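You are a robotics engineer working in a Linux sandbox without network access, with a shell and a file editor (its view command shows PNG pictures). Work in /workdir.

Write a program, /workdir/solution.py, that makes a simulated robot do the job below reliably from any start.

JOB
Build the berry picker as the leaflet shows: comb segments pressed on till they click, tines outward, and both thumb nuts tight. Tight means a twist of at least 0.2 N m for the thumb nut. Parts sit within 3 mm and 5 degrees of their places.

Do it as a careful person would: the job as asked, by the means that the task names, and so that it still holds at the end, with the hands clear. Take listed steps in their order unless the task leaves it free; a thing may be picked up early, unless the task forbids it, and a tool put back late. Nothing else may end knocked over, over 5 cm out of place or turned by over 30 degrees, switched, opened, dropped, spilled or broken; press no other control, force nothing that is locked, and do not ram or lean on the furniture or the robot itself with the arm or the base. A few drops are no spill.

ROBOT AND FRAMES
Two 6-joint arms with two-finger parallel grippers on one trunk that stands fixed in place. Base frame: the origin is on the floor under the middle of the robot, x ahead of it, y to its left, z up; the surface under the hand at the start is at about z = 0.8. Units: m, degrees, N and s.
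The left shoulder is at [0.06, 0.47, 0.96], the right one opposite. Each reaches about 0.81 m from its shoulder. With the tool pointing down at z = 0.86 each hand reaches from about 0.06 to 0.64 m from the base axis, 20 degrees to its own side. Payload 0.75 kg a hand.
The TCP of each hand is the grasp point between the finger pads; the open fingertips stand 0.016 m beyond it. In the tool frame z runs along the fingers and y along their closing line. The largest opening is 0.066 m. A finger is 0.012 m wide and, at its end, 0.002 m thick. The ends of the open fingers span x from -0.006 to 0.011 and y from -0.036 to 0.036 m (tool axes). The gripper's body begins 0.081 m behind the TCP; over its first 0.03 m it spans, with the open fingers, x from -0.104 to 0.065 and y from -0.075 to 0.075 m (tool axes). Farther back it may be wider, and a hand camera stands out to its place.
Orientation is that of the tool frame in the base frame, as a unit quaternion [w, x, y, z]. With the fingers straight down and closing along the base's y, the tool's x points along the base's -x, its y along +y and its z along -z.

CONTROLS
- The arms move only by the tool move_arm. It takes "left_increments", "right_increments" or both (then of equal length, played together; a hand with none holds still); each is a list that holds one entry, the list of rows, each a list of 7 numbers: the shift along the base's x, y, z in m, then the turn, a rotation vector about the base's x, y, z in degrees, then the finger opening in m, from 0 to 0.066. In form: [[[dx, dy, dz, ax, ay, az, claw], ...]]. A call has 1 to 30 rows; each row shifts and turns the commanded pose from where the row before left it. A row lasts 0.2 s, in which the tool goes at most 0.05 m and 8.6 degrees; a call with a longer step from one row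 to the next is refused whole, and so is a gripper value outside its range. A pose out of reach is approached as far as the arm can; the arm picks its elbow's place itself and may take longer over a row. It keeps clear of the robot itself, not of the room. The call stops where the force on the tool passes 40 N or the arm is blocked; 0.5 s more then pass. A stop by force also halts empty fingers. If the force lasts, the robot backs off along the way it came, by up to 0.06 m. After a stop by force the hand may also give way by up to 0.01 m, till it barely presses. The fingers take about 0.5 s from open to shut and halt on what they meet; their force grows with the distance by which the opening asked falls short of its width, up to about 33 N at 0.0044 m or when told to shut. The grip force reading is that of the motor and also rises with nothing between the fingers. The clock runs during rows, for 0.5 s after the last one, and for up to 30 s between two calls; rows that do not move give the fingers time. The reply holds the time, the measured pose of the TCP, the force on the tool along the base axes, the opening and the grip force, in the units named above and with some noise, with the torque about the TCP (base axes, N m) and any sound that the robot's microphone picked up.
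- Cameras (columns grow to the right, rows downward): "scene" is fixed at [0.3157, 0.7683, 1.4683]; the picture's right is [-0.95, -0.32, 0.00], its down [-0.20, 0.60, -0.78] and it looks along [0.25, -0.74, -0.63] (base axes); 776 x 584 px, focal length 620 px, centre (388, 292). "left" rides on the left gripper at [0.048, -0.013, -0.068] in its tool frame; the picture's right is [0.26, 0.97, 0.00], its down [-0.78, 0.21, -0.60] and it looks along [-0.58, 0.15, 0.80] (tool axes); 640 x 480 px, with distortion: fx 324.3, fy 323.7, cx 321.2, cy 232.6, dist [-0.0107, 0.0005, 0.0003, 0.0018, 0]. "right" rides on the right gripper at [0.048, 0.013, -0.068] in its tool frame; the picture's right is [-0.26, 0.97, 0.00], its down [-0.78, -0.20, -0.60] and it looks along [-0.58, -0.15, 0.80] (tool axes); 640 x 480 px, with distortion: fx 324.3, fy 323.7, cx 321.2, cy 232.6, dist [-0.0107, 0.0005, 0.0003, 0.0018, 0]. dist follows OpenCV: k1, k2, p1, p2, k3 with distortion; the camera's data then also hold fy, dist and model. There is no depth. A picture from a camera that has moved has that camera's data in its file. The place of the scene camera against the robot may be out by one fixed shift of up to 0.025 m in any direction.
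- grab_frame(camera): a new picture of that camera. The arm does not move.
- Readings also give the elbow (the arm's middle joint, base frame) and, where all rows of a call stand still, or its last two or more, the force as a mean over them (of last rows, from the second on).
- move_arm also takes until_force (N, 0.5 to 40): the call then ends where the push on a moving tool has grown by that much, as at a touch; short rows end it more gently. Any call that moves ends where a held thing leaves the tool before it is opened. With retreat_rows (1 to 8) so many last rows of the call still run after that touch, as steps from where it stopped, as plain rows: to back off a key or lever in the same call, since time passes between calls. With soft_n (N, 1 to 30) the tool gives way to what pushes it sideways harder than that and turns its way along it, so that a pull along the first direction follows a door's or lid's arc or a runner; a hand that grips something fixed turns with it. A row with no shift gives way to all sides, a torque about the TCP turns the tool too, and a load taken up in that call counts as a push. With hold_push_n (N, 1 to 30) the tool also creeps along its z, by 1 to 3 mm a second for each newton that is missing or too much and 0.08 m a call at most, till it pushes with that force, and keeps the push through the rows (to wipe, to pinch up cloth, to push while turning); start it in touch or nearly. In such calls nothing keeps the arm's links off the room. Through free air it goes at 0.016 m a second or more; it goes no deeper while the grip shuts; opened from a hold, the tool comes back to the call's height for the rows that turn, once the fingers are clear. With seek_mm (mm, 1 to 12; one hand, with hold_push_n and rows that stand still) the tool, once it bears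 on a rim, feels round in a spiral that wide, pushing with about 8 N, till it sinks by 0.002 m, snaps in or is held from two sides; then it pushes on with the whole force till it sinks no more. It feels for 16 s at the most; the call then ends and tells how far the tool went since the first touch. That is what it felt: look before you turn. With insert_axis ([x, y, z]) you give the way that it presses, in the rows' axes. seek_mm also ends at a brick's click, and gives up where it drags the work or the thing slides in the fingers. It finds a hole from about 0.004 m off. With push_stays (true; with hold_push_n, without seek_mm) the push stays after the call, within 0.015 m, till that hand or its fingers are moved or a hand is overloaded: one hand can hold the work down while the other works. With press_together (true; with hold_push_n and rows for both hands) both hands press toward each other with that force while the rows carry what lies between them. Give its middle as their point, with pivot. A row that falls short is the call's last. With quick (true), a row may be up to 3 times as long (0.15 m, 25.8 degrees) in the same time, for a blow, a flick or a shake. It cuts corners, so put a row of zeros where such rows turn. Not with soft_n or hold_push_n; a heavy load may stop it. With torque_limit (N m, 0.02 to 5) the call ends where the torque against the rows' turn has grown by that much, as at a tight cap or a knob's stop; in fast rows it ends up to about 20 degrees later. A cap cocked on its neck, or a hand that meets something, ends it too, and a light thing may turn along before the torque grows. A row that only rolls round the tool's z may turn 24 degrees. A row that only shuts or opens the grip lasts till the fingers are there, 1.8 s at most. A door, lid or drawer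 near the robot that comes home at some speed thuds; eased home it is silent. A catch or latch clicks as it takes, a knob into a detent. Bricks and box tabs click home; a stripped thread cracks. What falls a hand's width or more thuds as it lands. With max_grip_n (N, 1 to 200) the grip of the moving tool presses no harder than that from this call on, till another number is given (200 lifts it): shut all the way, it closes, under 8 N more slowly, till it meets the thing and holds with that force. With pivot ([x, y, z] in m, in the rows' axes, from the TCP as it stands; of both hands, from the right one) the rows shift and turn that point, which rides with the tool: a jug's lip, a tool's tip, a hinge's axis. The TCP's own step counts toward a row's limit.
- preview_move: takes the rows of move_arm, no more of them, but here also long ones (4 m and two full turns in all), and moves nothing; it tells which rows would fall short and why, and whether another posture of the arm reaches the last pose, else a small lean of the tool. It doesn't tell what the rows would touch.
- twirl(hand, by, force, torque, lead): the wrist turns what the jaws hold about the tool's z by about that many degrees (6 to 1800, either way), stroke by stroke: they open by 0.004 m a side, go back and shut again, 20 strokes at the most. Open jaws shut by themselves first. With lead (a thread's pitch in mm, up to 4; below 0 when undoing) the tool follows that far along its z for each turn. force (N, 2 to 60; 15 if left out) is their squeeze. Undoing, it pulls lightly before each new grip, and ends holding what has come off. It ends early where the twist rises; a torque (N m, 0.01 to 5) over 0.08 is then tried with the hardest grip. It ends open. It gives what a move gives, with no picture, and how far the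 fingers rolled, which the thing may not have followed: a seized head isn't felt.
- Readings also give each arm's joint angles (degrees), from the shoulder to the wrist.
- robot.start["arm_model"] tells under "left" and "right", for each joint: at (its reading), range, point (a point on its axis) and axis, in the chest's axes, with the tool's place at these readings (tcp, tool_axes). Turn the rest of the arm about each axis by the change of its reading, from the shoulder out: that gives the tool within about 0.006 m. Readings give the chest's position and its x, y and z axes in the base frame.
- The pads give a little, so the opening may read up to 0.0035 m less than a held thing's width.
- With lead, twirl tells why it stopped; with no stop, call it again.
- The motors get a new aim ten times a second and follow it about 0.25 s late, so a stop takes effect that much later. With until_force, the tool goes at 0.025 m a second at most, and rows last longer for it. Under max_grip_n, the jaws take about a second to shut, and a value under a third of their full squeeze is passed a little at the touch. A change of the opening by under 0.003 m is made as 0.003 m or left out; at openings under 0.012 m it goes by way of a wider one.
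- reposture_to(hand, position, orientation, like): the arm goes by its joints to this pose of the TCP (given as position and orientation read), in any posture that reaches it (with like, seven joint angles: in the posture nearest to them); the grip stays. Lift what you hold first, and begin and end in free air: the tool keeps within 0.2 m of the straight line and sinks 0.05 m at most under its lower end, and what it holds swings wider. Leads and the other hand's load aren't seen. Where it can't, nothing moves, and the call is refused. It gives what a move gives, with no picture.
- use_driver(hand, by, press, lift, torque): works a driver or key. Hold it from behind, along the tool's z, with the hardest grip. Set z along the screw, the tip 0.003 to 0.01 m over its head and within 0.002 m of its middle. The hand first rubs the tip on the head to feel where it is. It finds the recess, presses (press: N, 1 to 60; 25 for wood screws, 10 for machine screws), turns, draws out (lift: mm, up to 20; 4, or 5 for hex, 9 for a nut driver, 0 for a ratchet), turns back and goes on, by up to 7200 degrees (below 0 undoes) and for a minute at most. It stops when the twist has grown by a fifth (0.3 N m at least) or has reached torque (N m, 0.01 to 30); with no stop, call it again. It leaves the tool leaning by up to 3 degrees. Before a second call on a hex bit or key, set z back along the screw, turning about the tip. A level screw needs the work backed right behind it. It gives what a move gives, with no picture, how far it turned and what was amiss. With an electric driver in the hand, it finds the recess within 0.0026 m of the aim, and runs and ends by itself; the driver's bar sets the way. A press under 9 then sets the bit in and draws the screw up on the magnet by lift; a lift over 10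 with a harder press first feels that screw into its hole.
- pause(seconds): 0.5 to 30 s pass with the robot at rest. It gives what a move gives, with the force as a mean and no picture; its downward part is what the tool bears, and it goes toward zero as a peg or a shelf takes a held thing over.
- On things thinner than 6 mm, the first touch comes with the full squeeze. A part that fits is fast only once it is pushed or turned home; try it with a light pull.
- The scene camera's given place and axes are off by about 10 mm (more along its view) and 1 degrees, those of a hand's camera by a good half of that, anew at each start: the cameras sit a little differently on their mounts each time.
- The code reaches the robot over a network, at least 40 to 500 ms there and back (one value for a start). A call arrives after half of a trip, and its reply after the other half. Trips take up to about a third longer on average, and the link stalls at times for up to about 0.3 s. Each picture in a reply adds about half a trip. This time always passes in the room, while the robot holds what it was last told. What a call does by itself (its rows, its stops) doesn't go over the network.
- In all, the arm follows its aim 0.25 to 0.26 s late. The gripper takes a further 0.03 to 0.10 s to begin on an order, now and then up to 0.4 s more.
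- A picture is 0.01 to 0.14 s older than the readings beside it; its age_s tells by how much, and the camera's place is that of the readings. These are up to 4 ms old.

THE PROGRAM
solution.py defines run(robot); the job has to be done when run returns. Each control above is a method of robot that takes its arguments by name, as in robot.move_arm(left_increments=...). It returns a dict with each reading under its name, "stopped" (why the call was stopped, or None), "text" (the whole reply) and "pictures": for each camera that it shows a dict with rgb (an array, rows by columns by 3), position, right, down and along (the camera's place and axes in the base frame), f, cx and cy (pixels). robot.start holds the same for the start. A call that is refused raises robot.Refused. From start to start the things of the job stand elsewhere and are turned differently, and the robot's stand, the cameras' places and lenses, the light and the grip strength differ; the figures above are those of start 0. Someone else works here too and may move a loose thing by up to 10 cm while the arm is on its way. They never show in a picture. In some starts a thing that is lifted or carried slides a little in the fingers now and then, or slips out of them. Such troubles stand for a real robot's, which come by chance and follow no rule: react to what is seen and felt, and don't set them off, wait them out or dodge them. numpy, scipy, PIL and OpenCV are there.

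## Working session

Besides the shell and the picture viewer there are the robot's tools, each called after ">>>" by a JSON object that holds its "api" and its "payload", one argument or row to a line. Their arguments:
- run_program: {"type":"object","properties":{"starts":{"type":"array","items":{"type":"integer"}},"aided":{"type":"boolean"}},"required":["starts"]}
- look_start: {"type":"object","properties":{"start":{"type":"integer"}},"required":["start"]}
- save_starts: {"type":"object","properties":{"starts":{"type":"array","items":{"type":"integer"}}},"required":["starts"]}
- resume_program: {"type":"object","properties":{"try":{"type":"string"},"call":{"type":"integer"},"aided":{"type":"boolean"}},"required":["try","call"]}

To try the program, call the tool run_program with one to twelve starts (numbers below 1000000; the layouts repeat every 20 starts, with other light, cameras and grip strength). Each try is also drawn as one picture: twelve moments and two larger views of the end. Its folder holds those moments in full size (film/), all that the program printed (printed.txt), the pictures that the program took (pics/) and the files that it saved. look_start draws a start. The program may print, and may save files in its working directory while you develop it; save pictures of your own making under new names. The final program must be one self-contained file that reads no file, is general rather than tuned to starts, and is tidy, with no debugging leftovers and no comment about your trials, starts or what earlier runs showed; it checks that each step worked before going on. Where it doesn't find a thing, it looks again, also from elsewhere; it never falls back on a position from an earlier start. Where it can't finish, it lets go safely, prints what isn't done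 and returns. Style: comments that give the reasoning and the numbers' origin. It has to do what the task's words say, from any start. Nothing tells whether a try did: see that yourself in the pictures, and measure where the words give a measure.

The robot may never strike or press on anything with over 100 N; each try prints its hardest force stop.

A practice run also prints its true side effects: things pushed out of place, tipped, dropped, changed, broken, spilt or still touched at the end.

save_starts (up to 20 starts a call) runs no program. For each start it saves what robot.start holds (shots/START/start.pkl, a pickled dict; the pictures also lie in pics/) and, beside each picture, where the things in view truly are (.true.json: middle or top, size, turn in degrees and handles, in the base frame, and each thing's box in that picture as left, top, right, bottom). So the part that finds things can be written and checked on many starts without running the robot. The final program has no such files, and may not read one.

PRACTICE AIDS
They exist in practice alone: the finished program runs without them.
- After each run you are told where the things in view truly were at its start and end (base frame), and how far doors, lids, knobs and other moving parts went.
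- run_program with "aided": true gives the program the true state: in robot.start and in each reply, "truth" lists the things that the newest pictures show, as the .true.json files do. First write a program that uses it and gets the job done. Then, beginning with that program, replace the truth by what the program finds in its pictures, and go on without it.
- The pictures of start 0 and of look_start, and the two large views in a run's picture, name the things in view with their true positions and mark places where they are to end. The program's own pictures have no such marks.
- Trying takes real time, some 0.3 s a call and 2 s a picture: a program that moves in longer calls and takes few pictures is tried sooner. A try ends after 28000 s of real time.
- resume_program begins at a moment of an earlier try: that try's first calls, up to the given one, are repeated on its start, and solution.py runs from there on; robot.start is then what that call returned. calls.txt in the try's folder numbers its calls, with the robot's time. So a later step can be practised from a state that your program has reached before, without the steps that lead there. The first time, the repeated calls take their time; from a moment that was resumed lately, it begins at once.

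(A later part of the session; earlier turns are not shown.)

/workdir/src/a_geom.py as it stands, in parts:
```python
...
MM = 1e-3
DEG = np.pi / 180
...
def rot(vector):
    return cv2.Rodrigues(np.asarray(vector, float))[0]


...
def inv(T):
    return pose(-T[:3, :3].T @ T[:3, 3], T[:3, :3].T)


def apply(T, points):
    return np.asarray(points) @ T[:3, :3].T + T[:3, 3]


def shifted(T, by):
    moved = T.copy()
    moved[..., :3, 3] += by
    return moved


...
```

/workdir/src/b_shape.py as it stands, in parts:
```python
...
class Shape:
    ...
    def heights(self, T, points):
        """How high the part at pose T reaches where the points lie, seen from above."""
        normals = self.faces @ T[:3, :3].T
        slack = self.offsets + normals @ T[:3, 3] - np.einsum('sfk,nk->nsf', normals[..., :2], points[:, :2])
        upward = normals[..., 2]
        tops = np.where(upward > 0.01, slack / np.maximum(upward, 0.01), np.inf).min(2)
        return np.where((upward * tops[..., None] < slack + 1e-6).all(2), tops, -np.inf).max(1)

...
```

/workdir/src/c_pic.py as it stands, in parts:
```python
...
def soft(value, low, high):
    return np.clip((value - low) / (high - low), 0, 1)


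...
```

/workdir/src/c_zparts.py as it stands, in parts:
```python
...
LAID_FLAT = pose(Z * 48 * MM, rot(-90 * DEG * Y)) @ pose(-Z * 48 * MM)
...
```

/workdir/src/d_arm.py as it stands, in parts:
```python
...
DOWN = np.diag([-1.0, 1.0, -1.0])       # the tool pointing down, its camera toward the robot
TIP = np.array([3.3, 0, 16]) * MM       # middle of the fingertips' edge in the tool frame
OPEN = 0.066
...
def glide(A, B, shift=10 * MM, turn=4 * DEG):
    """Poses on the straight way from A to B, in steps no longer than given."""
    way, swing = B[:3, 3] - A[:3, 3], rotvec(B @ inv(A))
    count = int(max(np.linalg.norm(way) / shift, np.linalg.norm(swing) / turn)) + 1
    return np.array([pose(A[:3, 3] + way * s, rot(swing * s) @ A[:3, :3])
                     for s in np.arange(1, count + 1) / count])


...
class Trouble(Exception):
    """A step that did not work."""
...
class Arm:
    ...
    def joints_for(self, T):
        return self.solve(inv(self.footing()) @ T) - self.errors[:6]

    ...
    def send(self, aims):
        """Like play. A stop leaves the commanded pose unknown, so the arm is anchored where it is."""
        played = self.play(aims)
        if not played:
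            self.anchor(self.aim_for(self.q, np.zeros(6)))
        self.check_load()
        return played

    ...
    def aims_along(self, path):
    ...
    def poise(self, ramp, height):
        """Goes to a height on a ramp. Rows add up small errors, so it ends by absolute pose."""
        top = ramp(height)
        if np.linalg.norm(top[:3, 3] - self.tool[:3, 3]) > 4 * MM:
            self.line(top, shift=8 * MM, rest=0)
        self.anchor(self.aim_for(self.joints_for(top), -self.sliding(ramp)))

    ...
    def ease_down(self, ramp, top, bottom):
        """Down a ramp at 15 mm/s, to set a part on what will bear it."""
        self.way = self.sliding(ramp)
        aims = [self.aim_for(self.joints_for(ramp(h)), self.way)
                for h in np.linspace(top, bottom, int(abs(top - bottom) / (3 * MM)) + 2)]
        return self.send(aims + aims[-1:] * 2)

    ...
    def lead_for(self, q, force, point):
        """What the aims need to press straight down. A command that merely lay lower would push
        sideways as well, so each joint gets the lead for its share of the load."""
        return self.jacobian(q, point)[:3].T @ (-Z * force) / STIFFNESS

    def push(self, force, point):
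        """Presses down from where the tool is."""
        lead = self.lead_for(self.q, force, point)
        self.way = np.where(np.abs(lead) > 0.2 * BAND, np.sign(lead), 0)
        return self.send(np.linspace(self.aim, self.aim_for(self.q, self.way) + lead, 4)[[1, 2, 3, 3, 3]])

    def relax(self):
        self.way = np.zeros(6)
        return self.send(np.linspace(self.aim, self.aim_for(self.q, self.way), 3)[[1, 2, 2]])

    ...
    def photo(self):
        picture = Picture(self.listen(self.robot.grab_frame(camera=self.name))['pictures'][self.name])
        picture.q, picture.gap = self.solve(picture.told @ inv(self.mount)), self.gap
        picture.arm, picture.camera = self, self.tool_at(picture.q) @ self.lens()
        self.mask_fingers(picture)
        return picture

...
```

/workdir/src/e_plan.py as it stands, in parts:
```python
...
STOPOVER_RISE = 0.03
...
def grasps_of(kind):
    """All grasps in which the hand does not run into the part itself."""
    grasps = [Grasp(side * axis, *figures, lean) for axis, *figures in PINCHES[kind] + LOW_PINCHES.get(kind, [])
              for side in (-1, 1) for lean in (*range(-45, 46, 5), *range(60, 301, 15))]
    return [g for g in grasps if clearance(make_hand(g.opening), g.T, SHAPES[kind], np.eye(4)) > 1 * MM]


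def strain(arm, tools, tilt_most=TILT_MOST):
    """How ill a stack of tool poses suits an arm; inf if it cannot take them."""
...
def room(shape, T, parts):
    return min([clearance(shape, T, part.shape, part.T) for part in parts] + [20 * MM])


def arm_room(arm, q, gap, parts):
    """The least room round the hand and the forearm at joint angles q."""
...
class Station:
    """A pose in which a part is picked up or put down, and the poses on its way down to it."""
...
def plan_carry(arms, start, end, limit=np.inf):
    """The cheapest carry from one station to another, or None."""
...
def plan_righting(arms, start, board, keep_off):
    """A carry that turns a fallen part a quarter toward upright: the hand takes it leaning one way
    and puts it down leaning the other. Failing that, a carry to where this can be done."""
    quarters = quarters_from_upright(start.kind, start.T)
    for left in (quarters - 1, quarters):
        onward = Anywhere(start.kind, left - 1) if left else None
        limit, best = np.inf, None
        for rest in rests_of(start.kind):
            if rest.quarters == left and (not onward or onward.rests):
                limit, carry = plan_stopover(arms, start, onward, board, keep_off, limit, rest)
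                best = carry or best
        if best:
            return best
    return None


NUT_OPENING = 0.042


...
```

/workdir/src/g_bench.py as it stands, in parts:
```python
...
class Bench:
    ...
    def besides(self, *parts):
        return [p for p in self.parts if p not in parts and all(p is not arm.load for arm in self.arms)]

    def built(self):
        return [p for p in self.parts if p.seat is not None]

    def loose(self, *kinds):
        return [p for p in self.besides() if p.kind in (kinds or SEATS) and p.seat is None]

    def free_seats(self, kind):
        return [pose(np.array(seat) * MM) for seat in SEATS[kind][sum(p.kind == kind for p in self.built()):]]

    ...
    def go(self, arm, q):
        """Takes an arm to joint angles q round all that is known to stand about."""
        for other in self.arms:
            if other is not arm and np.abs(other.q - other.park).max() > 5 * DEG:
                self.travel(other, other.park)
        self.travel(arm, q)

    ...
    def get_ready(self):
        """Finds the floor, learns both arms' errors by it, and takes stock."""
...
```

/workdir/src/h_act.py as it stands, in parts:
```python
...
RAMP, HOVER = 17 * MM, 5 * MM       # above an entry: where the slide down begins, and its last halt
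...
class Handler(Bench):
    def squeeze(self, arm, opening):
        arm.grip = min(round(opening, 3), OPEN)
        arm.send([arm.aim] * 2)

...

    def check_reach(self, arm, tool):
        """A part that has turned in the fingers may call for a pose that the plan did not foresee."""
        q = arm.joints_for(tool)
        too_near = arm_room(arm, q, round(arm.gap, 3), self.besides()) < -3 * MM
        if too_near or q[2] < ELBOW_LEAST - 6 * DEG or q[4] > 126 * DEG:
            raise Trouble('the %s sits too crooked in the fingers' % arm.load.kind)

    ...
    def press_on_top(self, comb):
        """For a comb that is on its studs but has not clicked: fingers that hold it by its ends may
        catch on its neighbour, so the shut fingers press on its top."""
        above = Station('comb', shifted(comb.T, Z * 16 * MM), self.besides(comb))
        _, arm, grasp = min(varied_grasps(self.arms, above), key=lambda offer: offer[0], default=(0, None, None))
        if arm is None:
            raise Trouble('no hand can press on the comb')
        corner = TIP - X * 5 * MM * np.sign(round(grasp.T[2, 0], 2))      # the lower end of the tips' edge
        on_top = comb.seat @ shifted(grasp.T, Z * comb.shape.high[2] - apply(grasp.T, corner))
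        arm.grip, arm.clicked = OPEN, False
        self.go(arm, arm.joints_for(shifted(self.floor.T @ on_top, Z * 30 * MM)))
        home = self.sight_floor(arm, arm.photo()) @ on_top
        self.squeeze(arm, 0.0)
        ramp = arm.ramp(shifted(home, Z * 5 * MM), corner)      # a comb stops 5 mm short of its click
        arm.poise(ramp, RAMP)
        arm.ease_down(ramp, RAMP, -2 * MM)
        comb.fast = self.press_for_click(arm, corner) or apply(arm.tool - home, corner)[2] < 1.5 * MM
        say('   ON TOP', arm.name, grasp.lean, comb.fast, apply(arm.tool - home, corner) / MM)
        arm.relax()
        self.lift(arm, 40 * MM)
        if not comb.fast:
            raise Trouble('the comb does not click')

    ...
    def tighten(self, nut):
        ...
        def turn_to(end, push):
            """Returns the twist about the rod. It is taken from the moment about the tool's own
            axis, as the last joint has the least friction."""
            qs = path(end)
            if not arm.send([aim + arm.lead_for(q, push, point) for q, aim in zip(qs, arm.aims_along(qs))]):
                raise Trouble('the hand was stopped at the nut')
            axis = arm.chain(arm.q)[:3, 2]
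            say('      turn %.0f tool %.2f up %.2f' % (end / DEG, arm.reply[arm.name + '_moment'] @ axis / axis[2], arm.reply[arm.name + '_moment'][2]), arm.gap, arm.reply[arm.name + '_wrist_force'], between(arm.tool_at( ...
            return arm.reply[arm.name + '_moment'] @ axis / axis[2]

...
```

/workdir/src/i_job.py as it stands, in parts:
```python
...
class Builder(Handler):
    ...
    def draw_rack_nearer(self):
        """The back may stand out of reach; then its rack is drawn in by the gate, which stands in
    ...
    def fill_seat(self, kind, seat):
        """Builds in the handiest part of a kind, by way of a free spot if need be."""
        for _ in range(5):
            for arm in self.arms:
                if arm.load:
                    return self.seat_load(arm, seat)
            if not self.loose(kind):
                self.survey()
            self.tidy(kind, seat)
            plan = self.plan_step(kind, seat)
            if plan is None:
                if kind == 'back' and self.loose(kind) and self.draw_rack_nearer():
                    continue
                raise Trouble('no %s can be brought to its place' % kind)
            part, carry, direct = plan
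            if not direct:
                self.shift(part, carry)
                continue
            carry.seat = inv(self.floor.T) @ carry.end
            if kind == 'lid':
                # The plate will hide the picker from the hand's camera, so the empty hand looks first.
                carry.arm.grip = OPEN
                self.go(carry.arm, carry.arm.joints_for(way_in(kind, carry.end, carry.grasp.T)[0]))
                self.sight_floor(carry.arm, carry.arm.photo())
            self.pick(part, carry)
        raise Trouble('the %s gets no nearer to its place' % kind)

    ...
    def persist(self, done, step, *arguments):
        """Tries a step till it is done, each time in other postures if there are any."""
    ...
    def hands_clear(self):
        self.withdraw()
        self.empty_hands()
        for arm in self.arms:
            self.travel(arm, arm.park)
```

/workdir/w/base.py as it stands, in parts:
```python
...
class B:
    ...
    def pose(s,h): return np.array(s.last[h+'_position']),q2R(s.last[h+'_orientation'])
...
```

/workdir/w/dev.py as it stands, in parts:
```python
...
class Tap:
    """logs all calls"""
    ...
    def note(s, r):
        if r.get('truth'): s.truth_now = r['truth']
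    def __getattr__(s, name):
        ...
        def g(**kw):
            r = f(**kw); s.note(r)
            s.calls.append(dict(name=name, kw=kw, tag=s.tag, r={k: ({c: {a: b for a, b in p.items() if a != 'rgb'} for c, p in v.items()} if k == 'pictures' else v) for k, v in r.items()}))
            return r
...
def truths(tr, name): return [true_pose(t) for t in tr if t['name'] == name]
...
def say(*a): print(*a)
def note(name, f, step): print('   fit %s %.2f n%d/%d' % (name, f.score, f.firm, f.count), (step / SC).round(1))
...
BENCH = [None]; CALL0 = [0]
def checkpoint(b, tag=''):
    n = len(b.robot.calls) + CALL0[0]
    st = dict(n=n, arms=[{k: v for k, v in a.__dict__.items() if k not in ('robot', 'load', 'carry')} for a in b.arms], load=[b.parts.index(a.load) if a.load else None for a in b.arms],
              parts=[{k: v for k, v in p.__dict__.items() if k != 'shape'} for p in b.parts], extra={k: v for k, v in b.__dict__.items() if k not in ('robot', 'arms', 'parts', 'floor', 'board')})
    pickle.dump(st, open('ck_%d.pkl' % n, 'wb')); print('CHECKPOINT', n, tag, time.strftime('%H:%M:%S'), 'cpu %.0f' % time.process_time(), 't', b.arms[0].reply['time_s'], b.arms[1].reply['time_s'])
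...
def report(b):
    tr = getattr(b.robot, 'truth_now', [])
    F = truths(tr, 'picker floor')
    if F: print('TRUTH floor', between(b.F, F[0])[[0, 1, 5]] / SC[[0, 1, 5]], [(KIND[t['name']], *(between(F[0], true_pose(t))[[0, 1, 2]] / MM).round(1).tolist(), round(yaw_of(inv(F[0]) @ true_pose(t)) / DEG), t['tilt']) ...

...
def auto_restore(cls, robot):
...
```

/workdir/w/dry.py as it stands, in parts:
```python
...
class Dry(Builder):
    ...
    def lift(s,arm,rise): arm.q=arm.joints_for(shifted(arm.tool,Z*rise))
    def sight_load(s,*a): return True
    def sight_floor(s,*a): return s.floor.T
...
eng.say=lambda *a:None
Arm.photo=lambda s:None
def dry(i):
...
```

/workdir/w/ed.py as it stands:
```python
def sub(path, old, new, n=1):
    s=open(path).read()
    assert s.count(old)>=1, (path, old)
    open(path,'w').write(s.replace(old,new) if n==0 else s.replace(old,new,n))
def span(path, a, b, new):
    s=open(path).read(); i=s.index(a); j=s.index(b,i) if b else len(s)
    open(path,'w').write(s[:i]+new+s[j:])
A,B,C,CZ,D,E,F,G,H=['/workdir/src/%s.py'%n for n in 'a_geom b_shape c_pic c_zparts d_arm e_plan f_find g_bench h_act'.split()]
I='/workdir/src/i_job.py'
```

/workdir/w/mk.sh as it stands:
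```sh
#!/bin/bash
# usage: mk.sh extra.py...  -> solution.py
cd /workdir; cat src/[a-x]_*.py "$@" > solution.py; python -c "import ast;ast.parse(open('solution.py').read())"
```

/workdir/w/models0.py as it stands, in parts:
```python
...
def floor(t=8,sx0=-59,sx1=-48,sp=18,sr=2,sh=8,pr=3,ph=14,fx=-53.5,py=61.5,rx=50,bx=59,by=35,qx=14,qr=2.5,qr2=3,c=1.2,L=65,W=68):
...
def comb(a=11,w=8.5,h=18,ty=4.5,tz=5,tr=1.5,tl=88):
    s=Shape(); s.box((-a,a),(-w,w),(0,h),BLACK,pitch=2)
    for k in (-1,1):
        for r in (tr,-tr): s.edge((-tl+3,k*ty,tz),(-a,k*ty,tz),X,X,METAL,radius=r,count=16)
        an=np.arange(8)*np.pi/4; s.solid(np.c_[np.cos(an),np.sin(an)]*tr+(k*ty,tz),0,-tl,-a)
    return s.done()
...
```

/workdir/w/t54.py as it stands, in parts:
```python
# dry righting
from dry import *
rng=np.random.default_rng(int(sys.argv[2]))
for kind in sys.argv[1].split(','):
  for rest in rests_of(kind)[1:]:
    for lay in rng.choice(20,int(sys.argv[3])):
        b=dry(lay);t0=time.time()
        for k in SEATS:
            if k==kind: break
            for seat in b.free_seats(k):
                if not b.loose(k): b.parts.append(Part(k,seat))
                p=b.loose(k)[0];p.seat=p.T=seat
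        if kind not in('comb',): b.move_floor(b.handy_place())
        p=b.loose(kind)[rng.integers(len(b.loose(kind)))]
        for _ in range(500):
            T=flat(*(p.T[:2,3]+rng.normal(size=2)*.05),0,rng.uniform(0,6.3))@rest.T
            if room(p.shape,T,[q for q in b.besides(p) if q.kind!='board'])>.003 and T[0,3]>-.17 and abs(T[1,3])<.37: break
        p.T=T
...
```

```bash
cd /workdir/w && sed -i 's/quarters = quarters_from_upright(start.kind, start.T)/quarters = rest_of(start).quarters/' ../src/e_plan.py; export OMP_NUM_THREADS=1 OPENBLAS_NUM_THREADS=1; python t54.py gate 1 8 & python t54.py gate 2 8; wait
```

```text
gate [ 0. 90.  0.] 9 [-0.01 -0.27] left 0 gtR3 1
gate [ 0. 90.  0.] 16 [ 0.13 -0.12] left 0 ntL0> gtR1 1
gate [ 0. 90.  0.] 5 [-0.01 -0.35] left 0 gtR1 0
gate [ 0. 90.  0.] 10 [-0.03 -0.32] left 0 gtR3 3
gate [ 0. 90.  0.] 2 [ 0.13 -0.11] left 0 ntR1> gtR3 2
gate [ 0. 90.  0.] 5 [ 0.13 -0.34] left 0 gtR2 0
gate [ 0. 90.  0.] 8 [-0.02 -0.31] left 0 gtR3 0
gate [ 0. 90.  0.] 16 [-0.01 -0.35] left 0 ntL0> gtR1 1
gate [ 0. 90.  0.] 9 [-0.01 -0.2 ] left 0 gtR2 0
gate [ 0. 90.  0.] 1 [-0.01 -0.3 ] left 0 ntR2> gtR2 3
gate [ 0. 90.  0.] 15 [ 0.15 -0.34] left 0 gtR1> gtR4 11
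gate [ 0. 90.  0.] 19 [ 0.19 -0.13] left 0 gtR7> gtR1 1
gate [ 0. 90.  0.] 0 [ 0.04 -0.15] left 0 gtR3 0
gate [ 0. 90.  0.] 2 [-0.05 -0.23] left 0 ntR1> gtR1 2
gate [ 0. 90.  0.] 16 [ 0.09 -0.3 ] left 2 ntL0> !!no gate can be brought to its place 2
gate [ 0. 90.  0.] 18 [ 0.19 -0.36] left 0 gtR1 0
```

```bash
cd /workdir/w && export OMP_NUM_THREADS=1 OPENBLAS_NUM_THREADS=1; (timeout 550 python t54.py side,nut 3 3 > o1.txt &  timeout 550 python t54.py back,comb,bar 4 3 > o2.txt; wait); cut -c1-170 o1.txt o2.txt
```

```text
side [ 0. 90.  0.] 16 [0.09 0.33] left 0 sdL2> sdL8> ntL0> sdL1 3
side [ 0. 90.  0.] 1 [-0.07  0.3 ] left 0 sdL0> sdL8> ntR2> sdL2 4
side [ 0. 90.  0.] 3 [0.01 0.32] left 0 sdL8> ntL0> sdL1 2
side [90.  0.  0.] 4 [0.   0.26] left 0 sdL0> sdL10> sdL8> ntL0> sdL1 5
side [90.  0.  0.] 16 [0.13 0.17] left 2 ntL0> sdL1 4
side [90.  0.  0.] 18 [0.06 0.32] left 0 sdL3> sdL10> sdL8> sdL1 5
side [-90.  -0.  -0.] 1 [-0.06  0.26] left 0 sdL1> sdL8> sdR8> ntR2> sdL2 6
side [-90.  -0.  -0.] 13 [0.14 0.13] left 2 sdL0 2
side [-90.  -0.  -0.] 16 [0.07 0.08] left 0 sdL1> sdL9> sdL8> ntL0> sdL1 5
side [180.   0.   0.] 13 [0.15 0.31] left 0 sdL1> sdL8> sdL8> sdL0 4
side [180.   0.   0.] 16 [0.   0.25] left 0 sdL1> sdL8> sdL8> ntL0> sdL1 5
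side [180.   0.   0.] 7 [0.04 0.31] left 0 sdL1> sdL8> sdL8> sdL0 4
nut [90.  0.  0.] 13 [-0.1  -0.16] left 0 ntR0> ntR8> ntL0 2
nut [90.  0.  0.] 13 [-0.11  0.13] left 0 ntL0> ntL8> ntL0 2
nut [90.  0.  0.] 3 [0.   0.12] left 0 ntL1> ntL8> ntL1 4
nut [180.   0.   0.] 11 [-0.13  0.11] left 0 ntR11> ntL8> ntL1 4
nut [180.   0.   0.] 14 [-0.14 -0.14] left 0 ntR11> ntR8> ntR1 3
nut [180.   0.   0.] 19 [-0.   -0.22] left 0 ntR11> ntR8> ntL1 3
back [90.  0.  0.] 14 [ 0.23 -0.24] left 0 bcR8> bcR1 1
back [90.  0.  0.] 18 [ 0.24 -0.23] left 0 bcR4> bcR8> bcR3 3
back [90.  0.  0.] 17 [ 0.06 -0.11] left 0 bcR8> bcR1> bcL3 3
back [ 0. 90.  0.] 10 [ 0.24 -0.34] left 2 gtR0 [drag 35] !!no back can be brought to its place 7
back [ 0. 90.  0.] 11 [ 0.11 -0.16] left 0 bcR0> bcR9> bcR8> ntL4> bcR3 9
back [ 0. 90.  0.] 18 [ 0.23 -0.22] left 2 gtR0 [drag 35] !!no back can be brought to its place 2
comb [90.  0.  0.] 15 [-0.15  0.26] left 0 cmL8> brR1> ntR0> cmL0 [drag 72] 2
comb [90.  0.  0.] 18 [-0.01  0.33] left 0 cmL0> cmL10> cmR0 3
comb [90.  0.  0.] 3 [0.01 0.35] left 0 cmL2> cmL8> ntL0> cmL0 4
comb [-90.  -0.  -0.] 19 [-0.05  0.25] left 0 cmL8> cmL0 1
comb [-90.  -0.  -0.] 3 [-0.05  0.27] left 0 cmL8> ntL0> cmL0 1
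comb [-90.  -0.  -0.] 7 [-0.05  0.16] left 0 cmL0> cmL8> cmL0 3
comb [ 0. 90.  0.] 18 [-0.01  0.32] left 0 cmL0> cmL9> cmR0 3
comb [ 0. 90.  0.] 1 [-0.07  0.14] left 0 cmL0> cmL9> ntR0> cmR0 3
comb [ 0. 90.  0.] 10 [-0.01  0.17] left 0 cmL0> cmL9> ntR0> cmL0 [drag 43] 3
comb [180.   0.   0.] 5 [-0.09  0.14] left 0 cmR9> cmL9> cmR0 [drag 97] 2
comb [180.   0.   0.] 14 [-0.15  0.36] left 0 cmL0> cmR9> cmL9> cmR0 4
comb [180.   0.   0.] 13 [-0.12  0.34] left 0 cmL0> cmL9> cmR10> cmL0 [drag 43] 4
bar [90.  0.  0.] 18 [-0.01 -0.28] left 0 brR8> brR0 1
bar [90.  0.  0.] 14 [-0.12 -0.13] left 0 brR8> brR0 1
bar [90.  0.  0.] 17 [-0.04 -0.23] left 0 brR8> brR0 1
bar [ 0. 90.  0.] 19 [-0.01 -0.13] left 2 !!no bar can be brought to its place 1
bar [ 0. 90.  0.] 11 [ 0.02 -0.29] left 0 brR9> brR8> ntL4> brR0 6
bar [ 0. 90.  0.] 8 [-0.01 -0.32] left 0 brR10> brR8> brR0 2
bar [180.   0.   0.] 19 [-0.   -0.11] left 0 brR10> brR8> brR0 2
bar [180.   0.   0.] 1 [ 0.   -0.29] left 0 brR10> brR8> ntR2> brR0 4
bar [180.   0.   0.] 4 [ 0.   -0.17] left 0 brR10> brR8> ntL0> brR0 3
```

```bash
cd /workdir/w && python - <<'E'
from ed import *
sub(E,"""NUT_OPENING = 0.042
""","""def plan_touch(arms, points, parts):
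    \"\"\"How the shut fingertips get at some points from above: an arm, the tool's pose at the first
    point, and the end of the tips' edge that touches.\"\"\"
    offers = []
    for heading, lean in itertools.product(range(0, 360, 30), range(-45, 46, 15)):
        turn = rot(Z * heading * DEG) @ DOWN @ rot(Y * lean * DEG)
        corner = TIP - X * 5 * MM * np.sign(round(turn[2, 0], 2))
        tools = np.array([pose(point + Z * rise - turn @ corner, turn) for rise in (0, STOPOVER_RISE) for point in points])
        offers += [(strain(arm, tools).max(), arm, tools, corner) for arm in arms]
    for cost, arm, tools, corner in sorted(offers, key=lambda offer: offer[0]):
        if cost < np.inf and min(arm_room(arm, q, 0.0, parts) for q in arm.joints_for(tools)) > 2 * MM:
            return arm, tools[0], corner
    raise Trouble('no fingertip gets there')


NUT_OPENING = 0.042
""")
span(H,"        above = Station('comb'","        comb.fast = self","""        short = 5 * MM      # where a comb stops before it clicks
        top = apply(comb.T, Z * (comb.shape.high[2] + short))
        arm, tool, corner = plan_touch(self.arms, [top], self.besides(comb))
        on_floor, arm.grip, arm.clicked = inv(self.floor.T) @ tool, OPEN, False
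        self.go(arm, arm.joints_for(shifted(tool, Z * STOPOVER_RISE)))
        tool = self.sight_floor(arm, arm.photo()) @ on_floor
        self.touch(arm, tool, corner)
""")
sub(H,"""apply(arm.tool - home, corner)[2] < 1.5 * MM
        say('   ON TOP', arm.name, grasp.lean, comb.fast, apply(arm.tool - home, corner) / MM)
""","""apply(arm.tool - tool, corner)[2] < 1.5 * MM - short
        say('   ON TOP', arm.name, comb.fast, apply(arm.tool - tool, corner) / MM)
""")
sub(H,"""    def check_reach(self, arm, tool):""","""    def touch(self, arm, tool, corner):
        \"\"\"Sets the shut fingertips down on something.\"\"\"
        self.squeeze(arm, 0.0)
        ramp = arm.ramp(tool, corner)
        arm.poise(ramp, RAMP)
        arm.ease_down(ramp, RAMP, -2 * MM)

    def draw_out(self, part):
        \"\"\"A low part that no hand can grip where it lies is drawn into the open by the fingertips.\"\"\"
        others = self.besides(part, self.board)
        spot = apply(part.T, min(grasps_of(part.kind), key=lambda grasp: grasp.price).point)
        spot[2] = part.shape.heights(part.T, spot[None])[0]

        def merit(way):
            \"\"\"Room counts most, and then being near the picker, where the hands reach well.\"\"\"
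            rooms = [room(part.shape, shifted(part.T, way * share), others) for share in (0.3, 0.6, 1)]
            return np.mean(rooms) - 0.2 * np.linalg.norm(spot + way - self.floor.T[:3, 3])
        way = max((rot(Z * angle) @ X * 45 * MM for angle in self.chance.uniform(0, 2 * np.pi, 24)), key=merit)
        arm, tool, corner = plan_touch(self.arms, [spot, spot + way], others)
        say('DRAW OUT', part.kind, arm.name, spot / MM, way / MM)
        arm.grip = 0.02
        self.go(arm, arm.joints_for(shifted(tool, Z * STOPOVER_RISE)))
        self.touch(arm, tool, corner)
        arm.push(5, corner)
        arm.bear_along(arm.joints_for(glide(arm.tool, shifted(arm.tool, way), 5 * MM)), 5, corner)
        arm.relax()
        self.lift(arm, 40 * MM)
        self.find_again(part)

    def check_reach(self, arm, tool):""")
sub(H,"""            if not arm.send([aim + arm.lead_for(q, push, point) for q, aim in zip(qs, arm.aims_along(qs))]):""","""            if not arm.bear_along(qs, push, point):""")
sub(D,"""    def relax(self):""","""    def bear_along(self, path, force, point):
        \"\"\"Like follow, but pressing down all the way.\"\"\"
        return self.send([aim + self.lead_for(q, force, point) for q, aim in zip(path, self.aims_along(path))])

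    def relax(self):""")
sub(I,"""                if kind == 'back' and self.loose(kind) and self.draw_rack_nearer():
                    continue
                raise Trouble('no %s can be brought to its place' % kind)
""","""                low = [p for p in self.loose(kind) if apply(p.T, p.shape.hull)[:, 2].max() < 45 * MM]
                if low:
                    self.draw_out(low[0])
                elif not (kind == 'back' and self.loose(kind) and self.draw_rack_nearer()):
                    raise Trouble('no %s can be brought to its place' % kind)
                continue
""")
sub('dev.py',"""            r = f(**kw); s.note(r)
""","""            if name == 'move_arm' and s.__dict__.get('drop') and s.drop[0] + '_increments' in kw:
                for row in kw[s.drop[0] + '_increments'][0]:
                    s.drop[1] -= 1
                    if -3 <= s.drop[1] < 0: row[6] = s.drop[2]
                if s.drop[1] < 0:
                    print('DROPPED ON PURPOSE'); s.drop = None
                    rows = list(kw.values())[0][0]; rows += [[0, 0, 0, 0, 0, 0, 0.0]] * min(4, 30 - len(rows))
            r = f(**kw); s.note(r)
""")
sub('dry.py',"    def sight_load(s,*a)","""    def touch(s,arm,tool,corner): arm.q=arm.joints_for(tool);arm.gap=arm.grip=0;s.t0=tool;s.log.append('DRAW')
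    def find_again(s,p):
        a=min(s.arms,key=lambda a:a.tool[2,3]);p.T=shifted(p.T,(a.tool[:3,3]-s.t0[:3,3])*(1,1,0))
    def sight_load(s,*a)""")
sub('dry.py',"Arm.photo=lambda s:None","Arm.photo=Arm.relax=lambda s:None\nArm.push=lambda *a:None\ndef _b(s,p,*a): s.q=p[-1]\nArm.bear_along=_b")
E
export OMP_NUM_THREADS=1 OPENBLAS_NUM_THREADS=1; (timeout 550 python t54.py gate,back 2 10 > o1.txt 2>&1 &  timeout 550 python t54.py back,comb,bar 4 3 > o2.txt 2>&1; wait); grep -h "DRAW\|!!\|Error\|File" o1.txt o2.txt | cut -c1-200
```

```text
gate [ 0. 90.  0.] 5 [ 0.14 -0.12] left 2 DRAW DRAW DRAW DRAW DRAW !!the gate gets no nearer to its place 3
gate [ 0. 90.  0.] 6 [ 0.06 -0.09] left 0 DRAW gtR5> gtL0 2
back [ 0. 90.  0.] 17 [ 0.19 -0.15] left 2 DRAW DRAW DRAW DRAW DRAW !!the back gets no nearer to its place 5
back [ 0. 90.  0.] 10 [ 0.24 -0.34] left 2 DRAW DRAW DRAW DRAW DRAW !!the back gets no nearer to its place 17
back [ 0. 90.  0.] 18 [ 0.23 -0.22] left 0 DRAW DRAW DRAW bcR9> bcR8> bcR3 6
bar [ 0. 90.  0.] 19 [-0.01 -0.13] left 0 DRAW brR0> brR8> brR8> brR0 6
```

```bash
cd /workdir/w && python - <<'E'
from ed import *
span(H,"        others = self.besides(part, self.board)\n","        say('DRAW OUT'","""        others = self.besides(part, self.board)
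        spot = apply(part.T, min(grasps_of(part.kind), key=lambda grasp: grasp.price).point)
        spot[2] = part.shape.heights(part.T, spot[None])[0]

        def cost(way):
            end = Station(part.kind, shifted(part.T, way), self.besides(part))
            carry = plan_carry(self.arms, end, end)
            least = min(room(part.shape, T, others) for T in glide(part.T, end.T))
            over_edge = (np.abs(apply(inv(self.board.T), spot + way)) > self.board.shape.high - 30 * MM)[:2].any()
            return (carry.cost if carry else 30) + 50 * np.linalg.norm(way) + 40 * (soft(least, 1 * MM, -3 * MM) + over_edge)
        way = min((rot(Z * angle) @ X * self.chance.uniform(0.03, 0.09) for angle in np.arange(0, 360, 15) * DEG), key=cost)
        arm, tool, corner = plan_touch(self.arms, [spot, spot + way / 2, spot + way], others)
""")
E
export OMP_NUM_THREADS=1 OPENBLAS_NUM_THREADS=1; (timeout 550 python t54.py gate,back 2 10 > o1.txt 2>&1 &  timeout 550 python t54.py back,comb,bar 4 3 > o2.txt 2>&1; wait); grep -h "DRAW\|!!\|Error\|File" o1.txt o2.txt | cut -c1-200
```

```text
gate [ 0. 90.  0.] 5 [ 0.14 -0.12] left 0 DRAW gtR2 1
gate [ 0. 90.  0.] 6 [ 0.06 -0.09] left 0 DRAW gtR4> gtL0 5
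back [ 0. 90.  0.] 17 [ 0.19 -0.15] left 0 DRAW DRAW bcR1 NOWAY> bcR9> bcR8> bcR0> bcL3 13
back [ 0. 90.  0.] 10 [ 0.24 -0.34] left 0 DRAW bcR10> bcR8> bcR0> bcL3 13
back [ 0. 90.  0.] 18 [ 0.23 -0.22] left 0 DRAW DRAW DRAW bcR10> bcR8> bcR3 8
bar [ 0. 90.  0.] 19 [-0.01 -0.13] left 0 DRAW brR0> brR8> brR8> brR0 6
```

```bash
cd /workdir/w && cat > r13.py <<'E'


PLANS = ['comb! comb! bar! comb! nut!', 'side! back! side! bar!', 'side side gate! lid! nut!']
class Dropper(Builder):
    want = None
    def take_hold(s, part, carry):
        Builder.take_hold(s, part, carry)
        if s.want == part.kind:
            s.want = None; s.robot.drop = [carry.arm.name, int(s.dice.integers(4, 19)), round(carry.arm.gap + .01, 3)]; print('WILL DROP', s.robot.drop)

@quiet
def run(robot):
    robot = Tap(robot); n = int(os.getcwd().split('start')[-1])
    try:
        if robot.start['time_s'] > 0: b = auto_restore(Dropper, robot)
        else:
            b = BENCH[0] = Dropper(robot); print(time.strftime('%H:%M:%S'))
            b.get_ready(); b.dice = np.random.default_rng(n); b.todo = PLANS[n % 3].split()
            robot.grab_frame(camera='scene'); b.truth0 = robot.truth_now
            b.F = [F for c in robot.calls for F in truths(c['r'].get('truth') or [], 'picker floor')][0]
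            checkpoint(b, 'ready')
        while b.todo and len(robot.calls) < 600:
            kind = b.todo[0].strip('!'); b.want = kind if '!' in b.todo[0] else b.want; b.todo[0] = kind; b.troubles = 2
            count = len(b.built()); print('STEP', kind)
            b.persist(lambda: len(b.built()) > count, b.fill_seat, kind, b.free_seats(kind)[0])
            b.todo.pop(0); report(b); checkpoint(b, kind)
        print('ALL DONE' if not b.todo else 'LEFT %s' % b.todo)
    except (Trouble, SystemExit) as e: print('END', e)
    b.hands_clear()
E
./mk.sh w/dev.py w/r13.py
```

```text
(no output)
```

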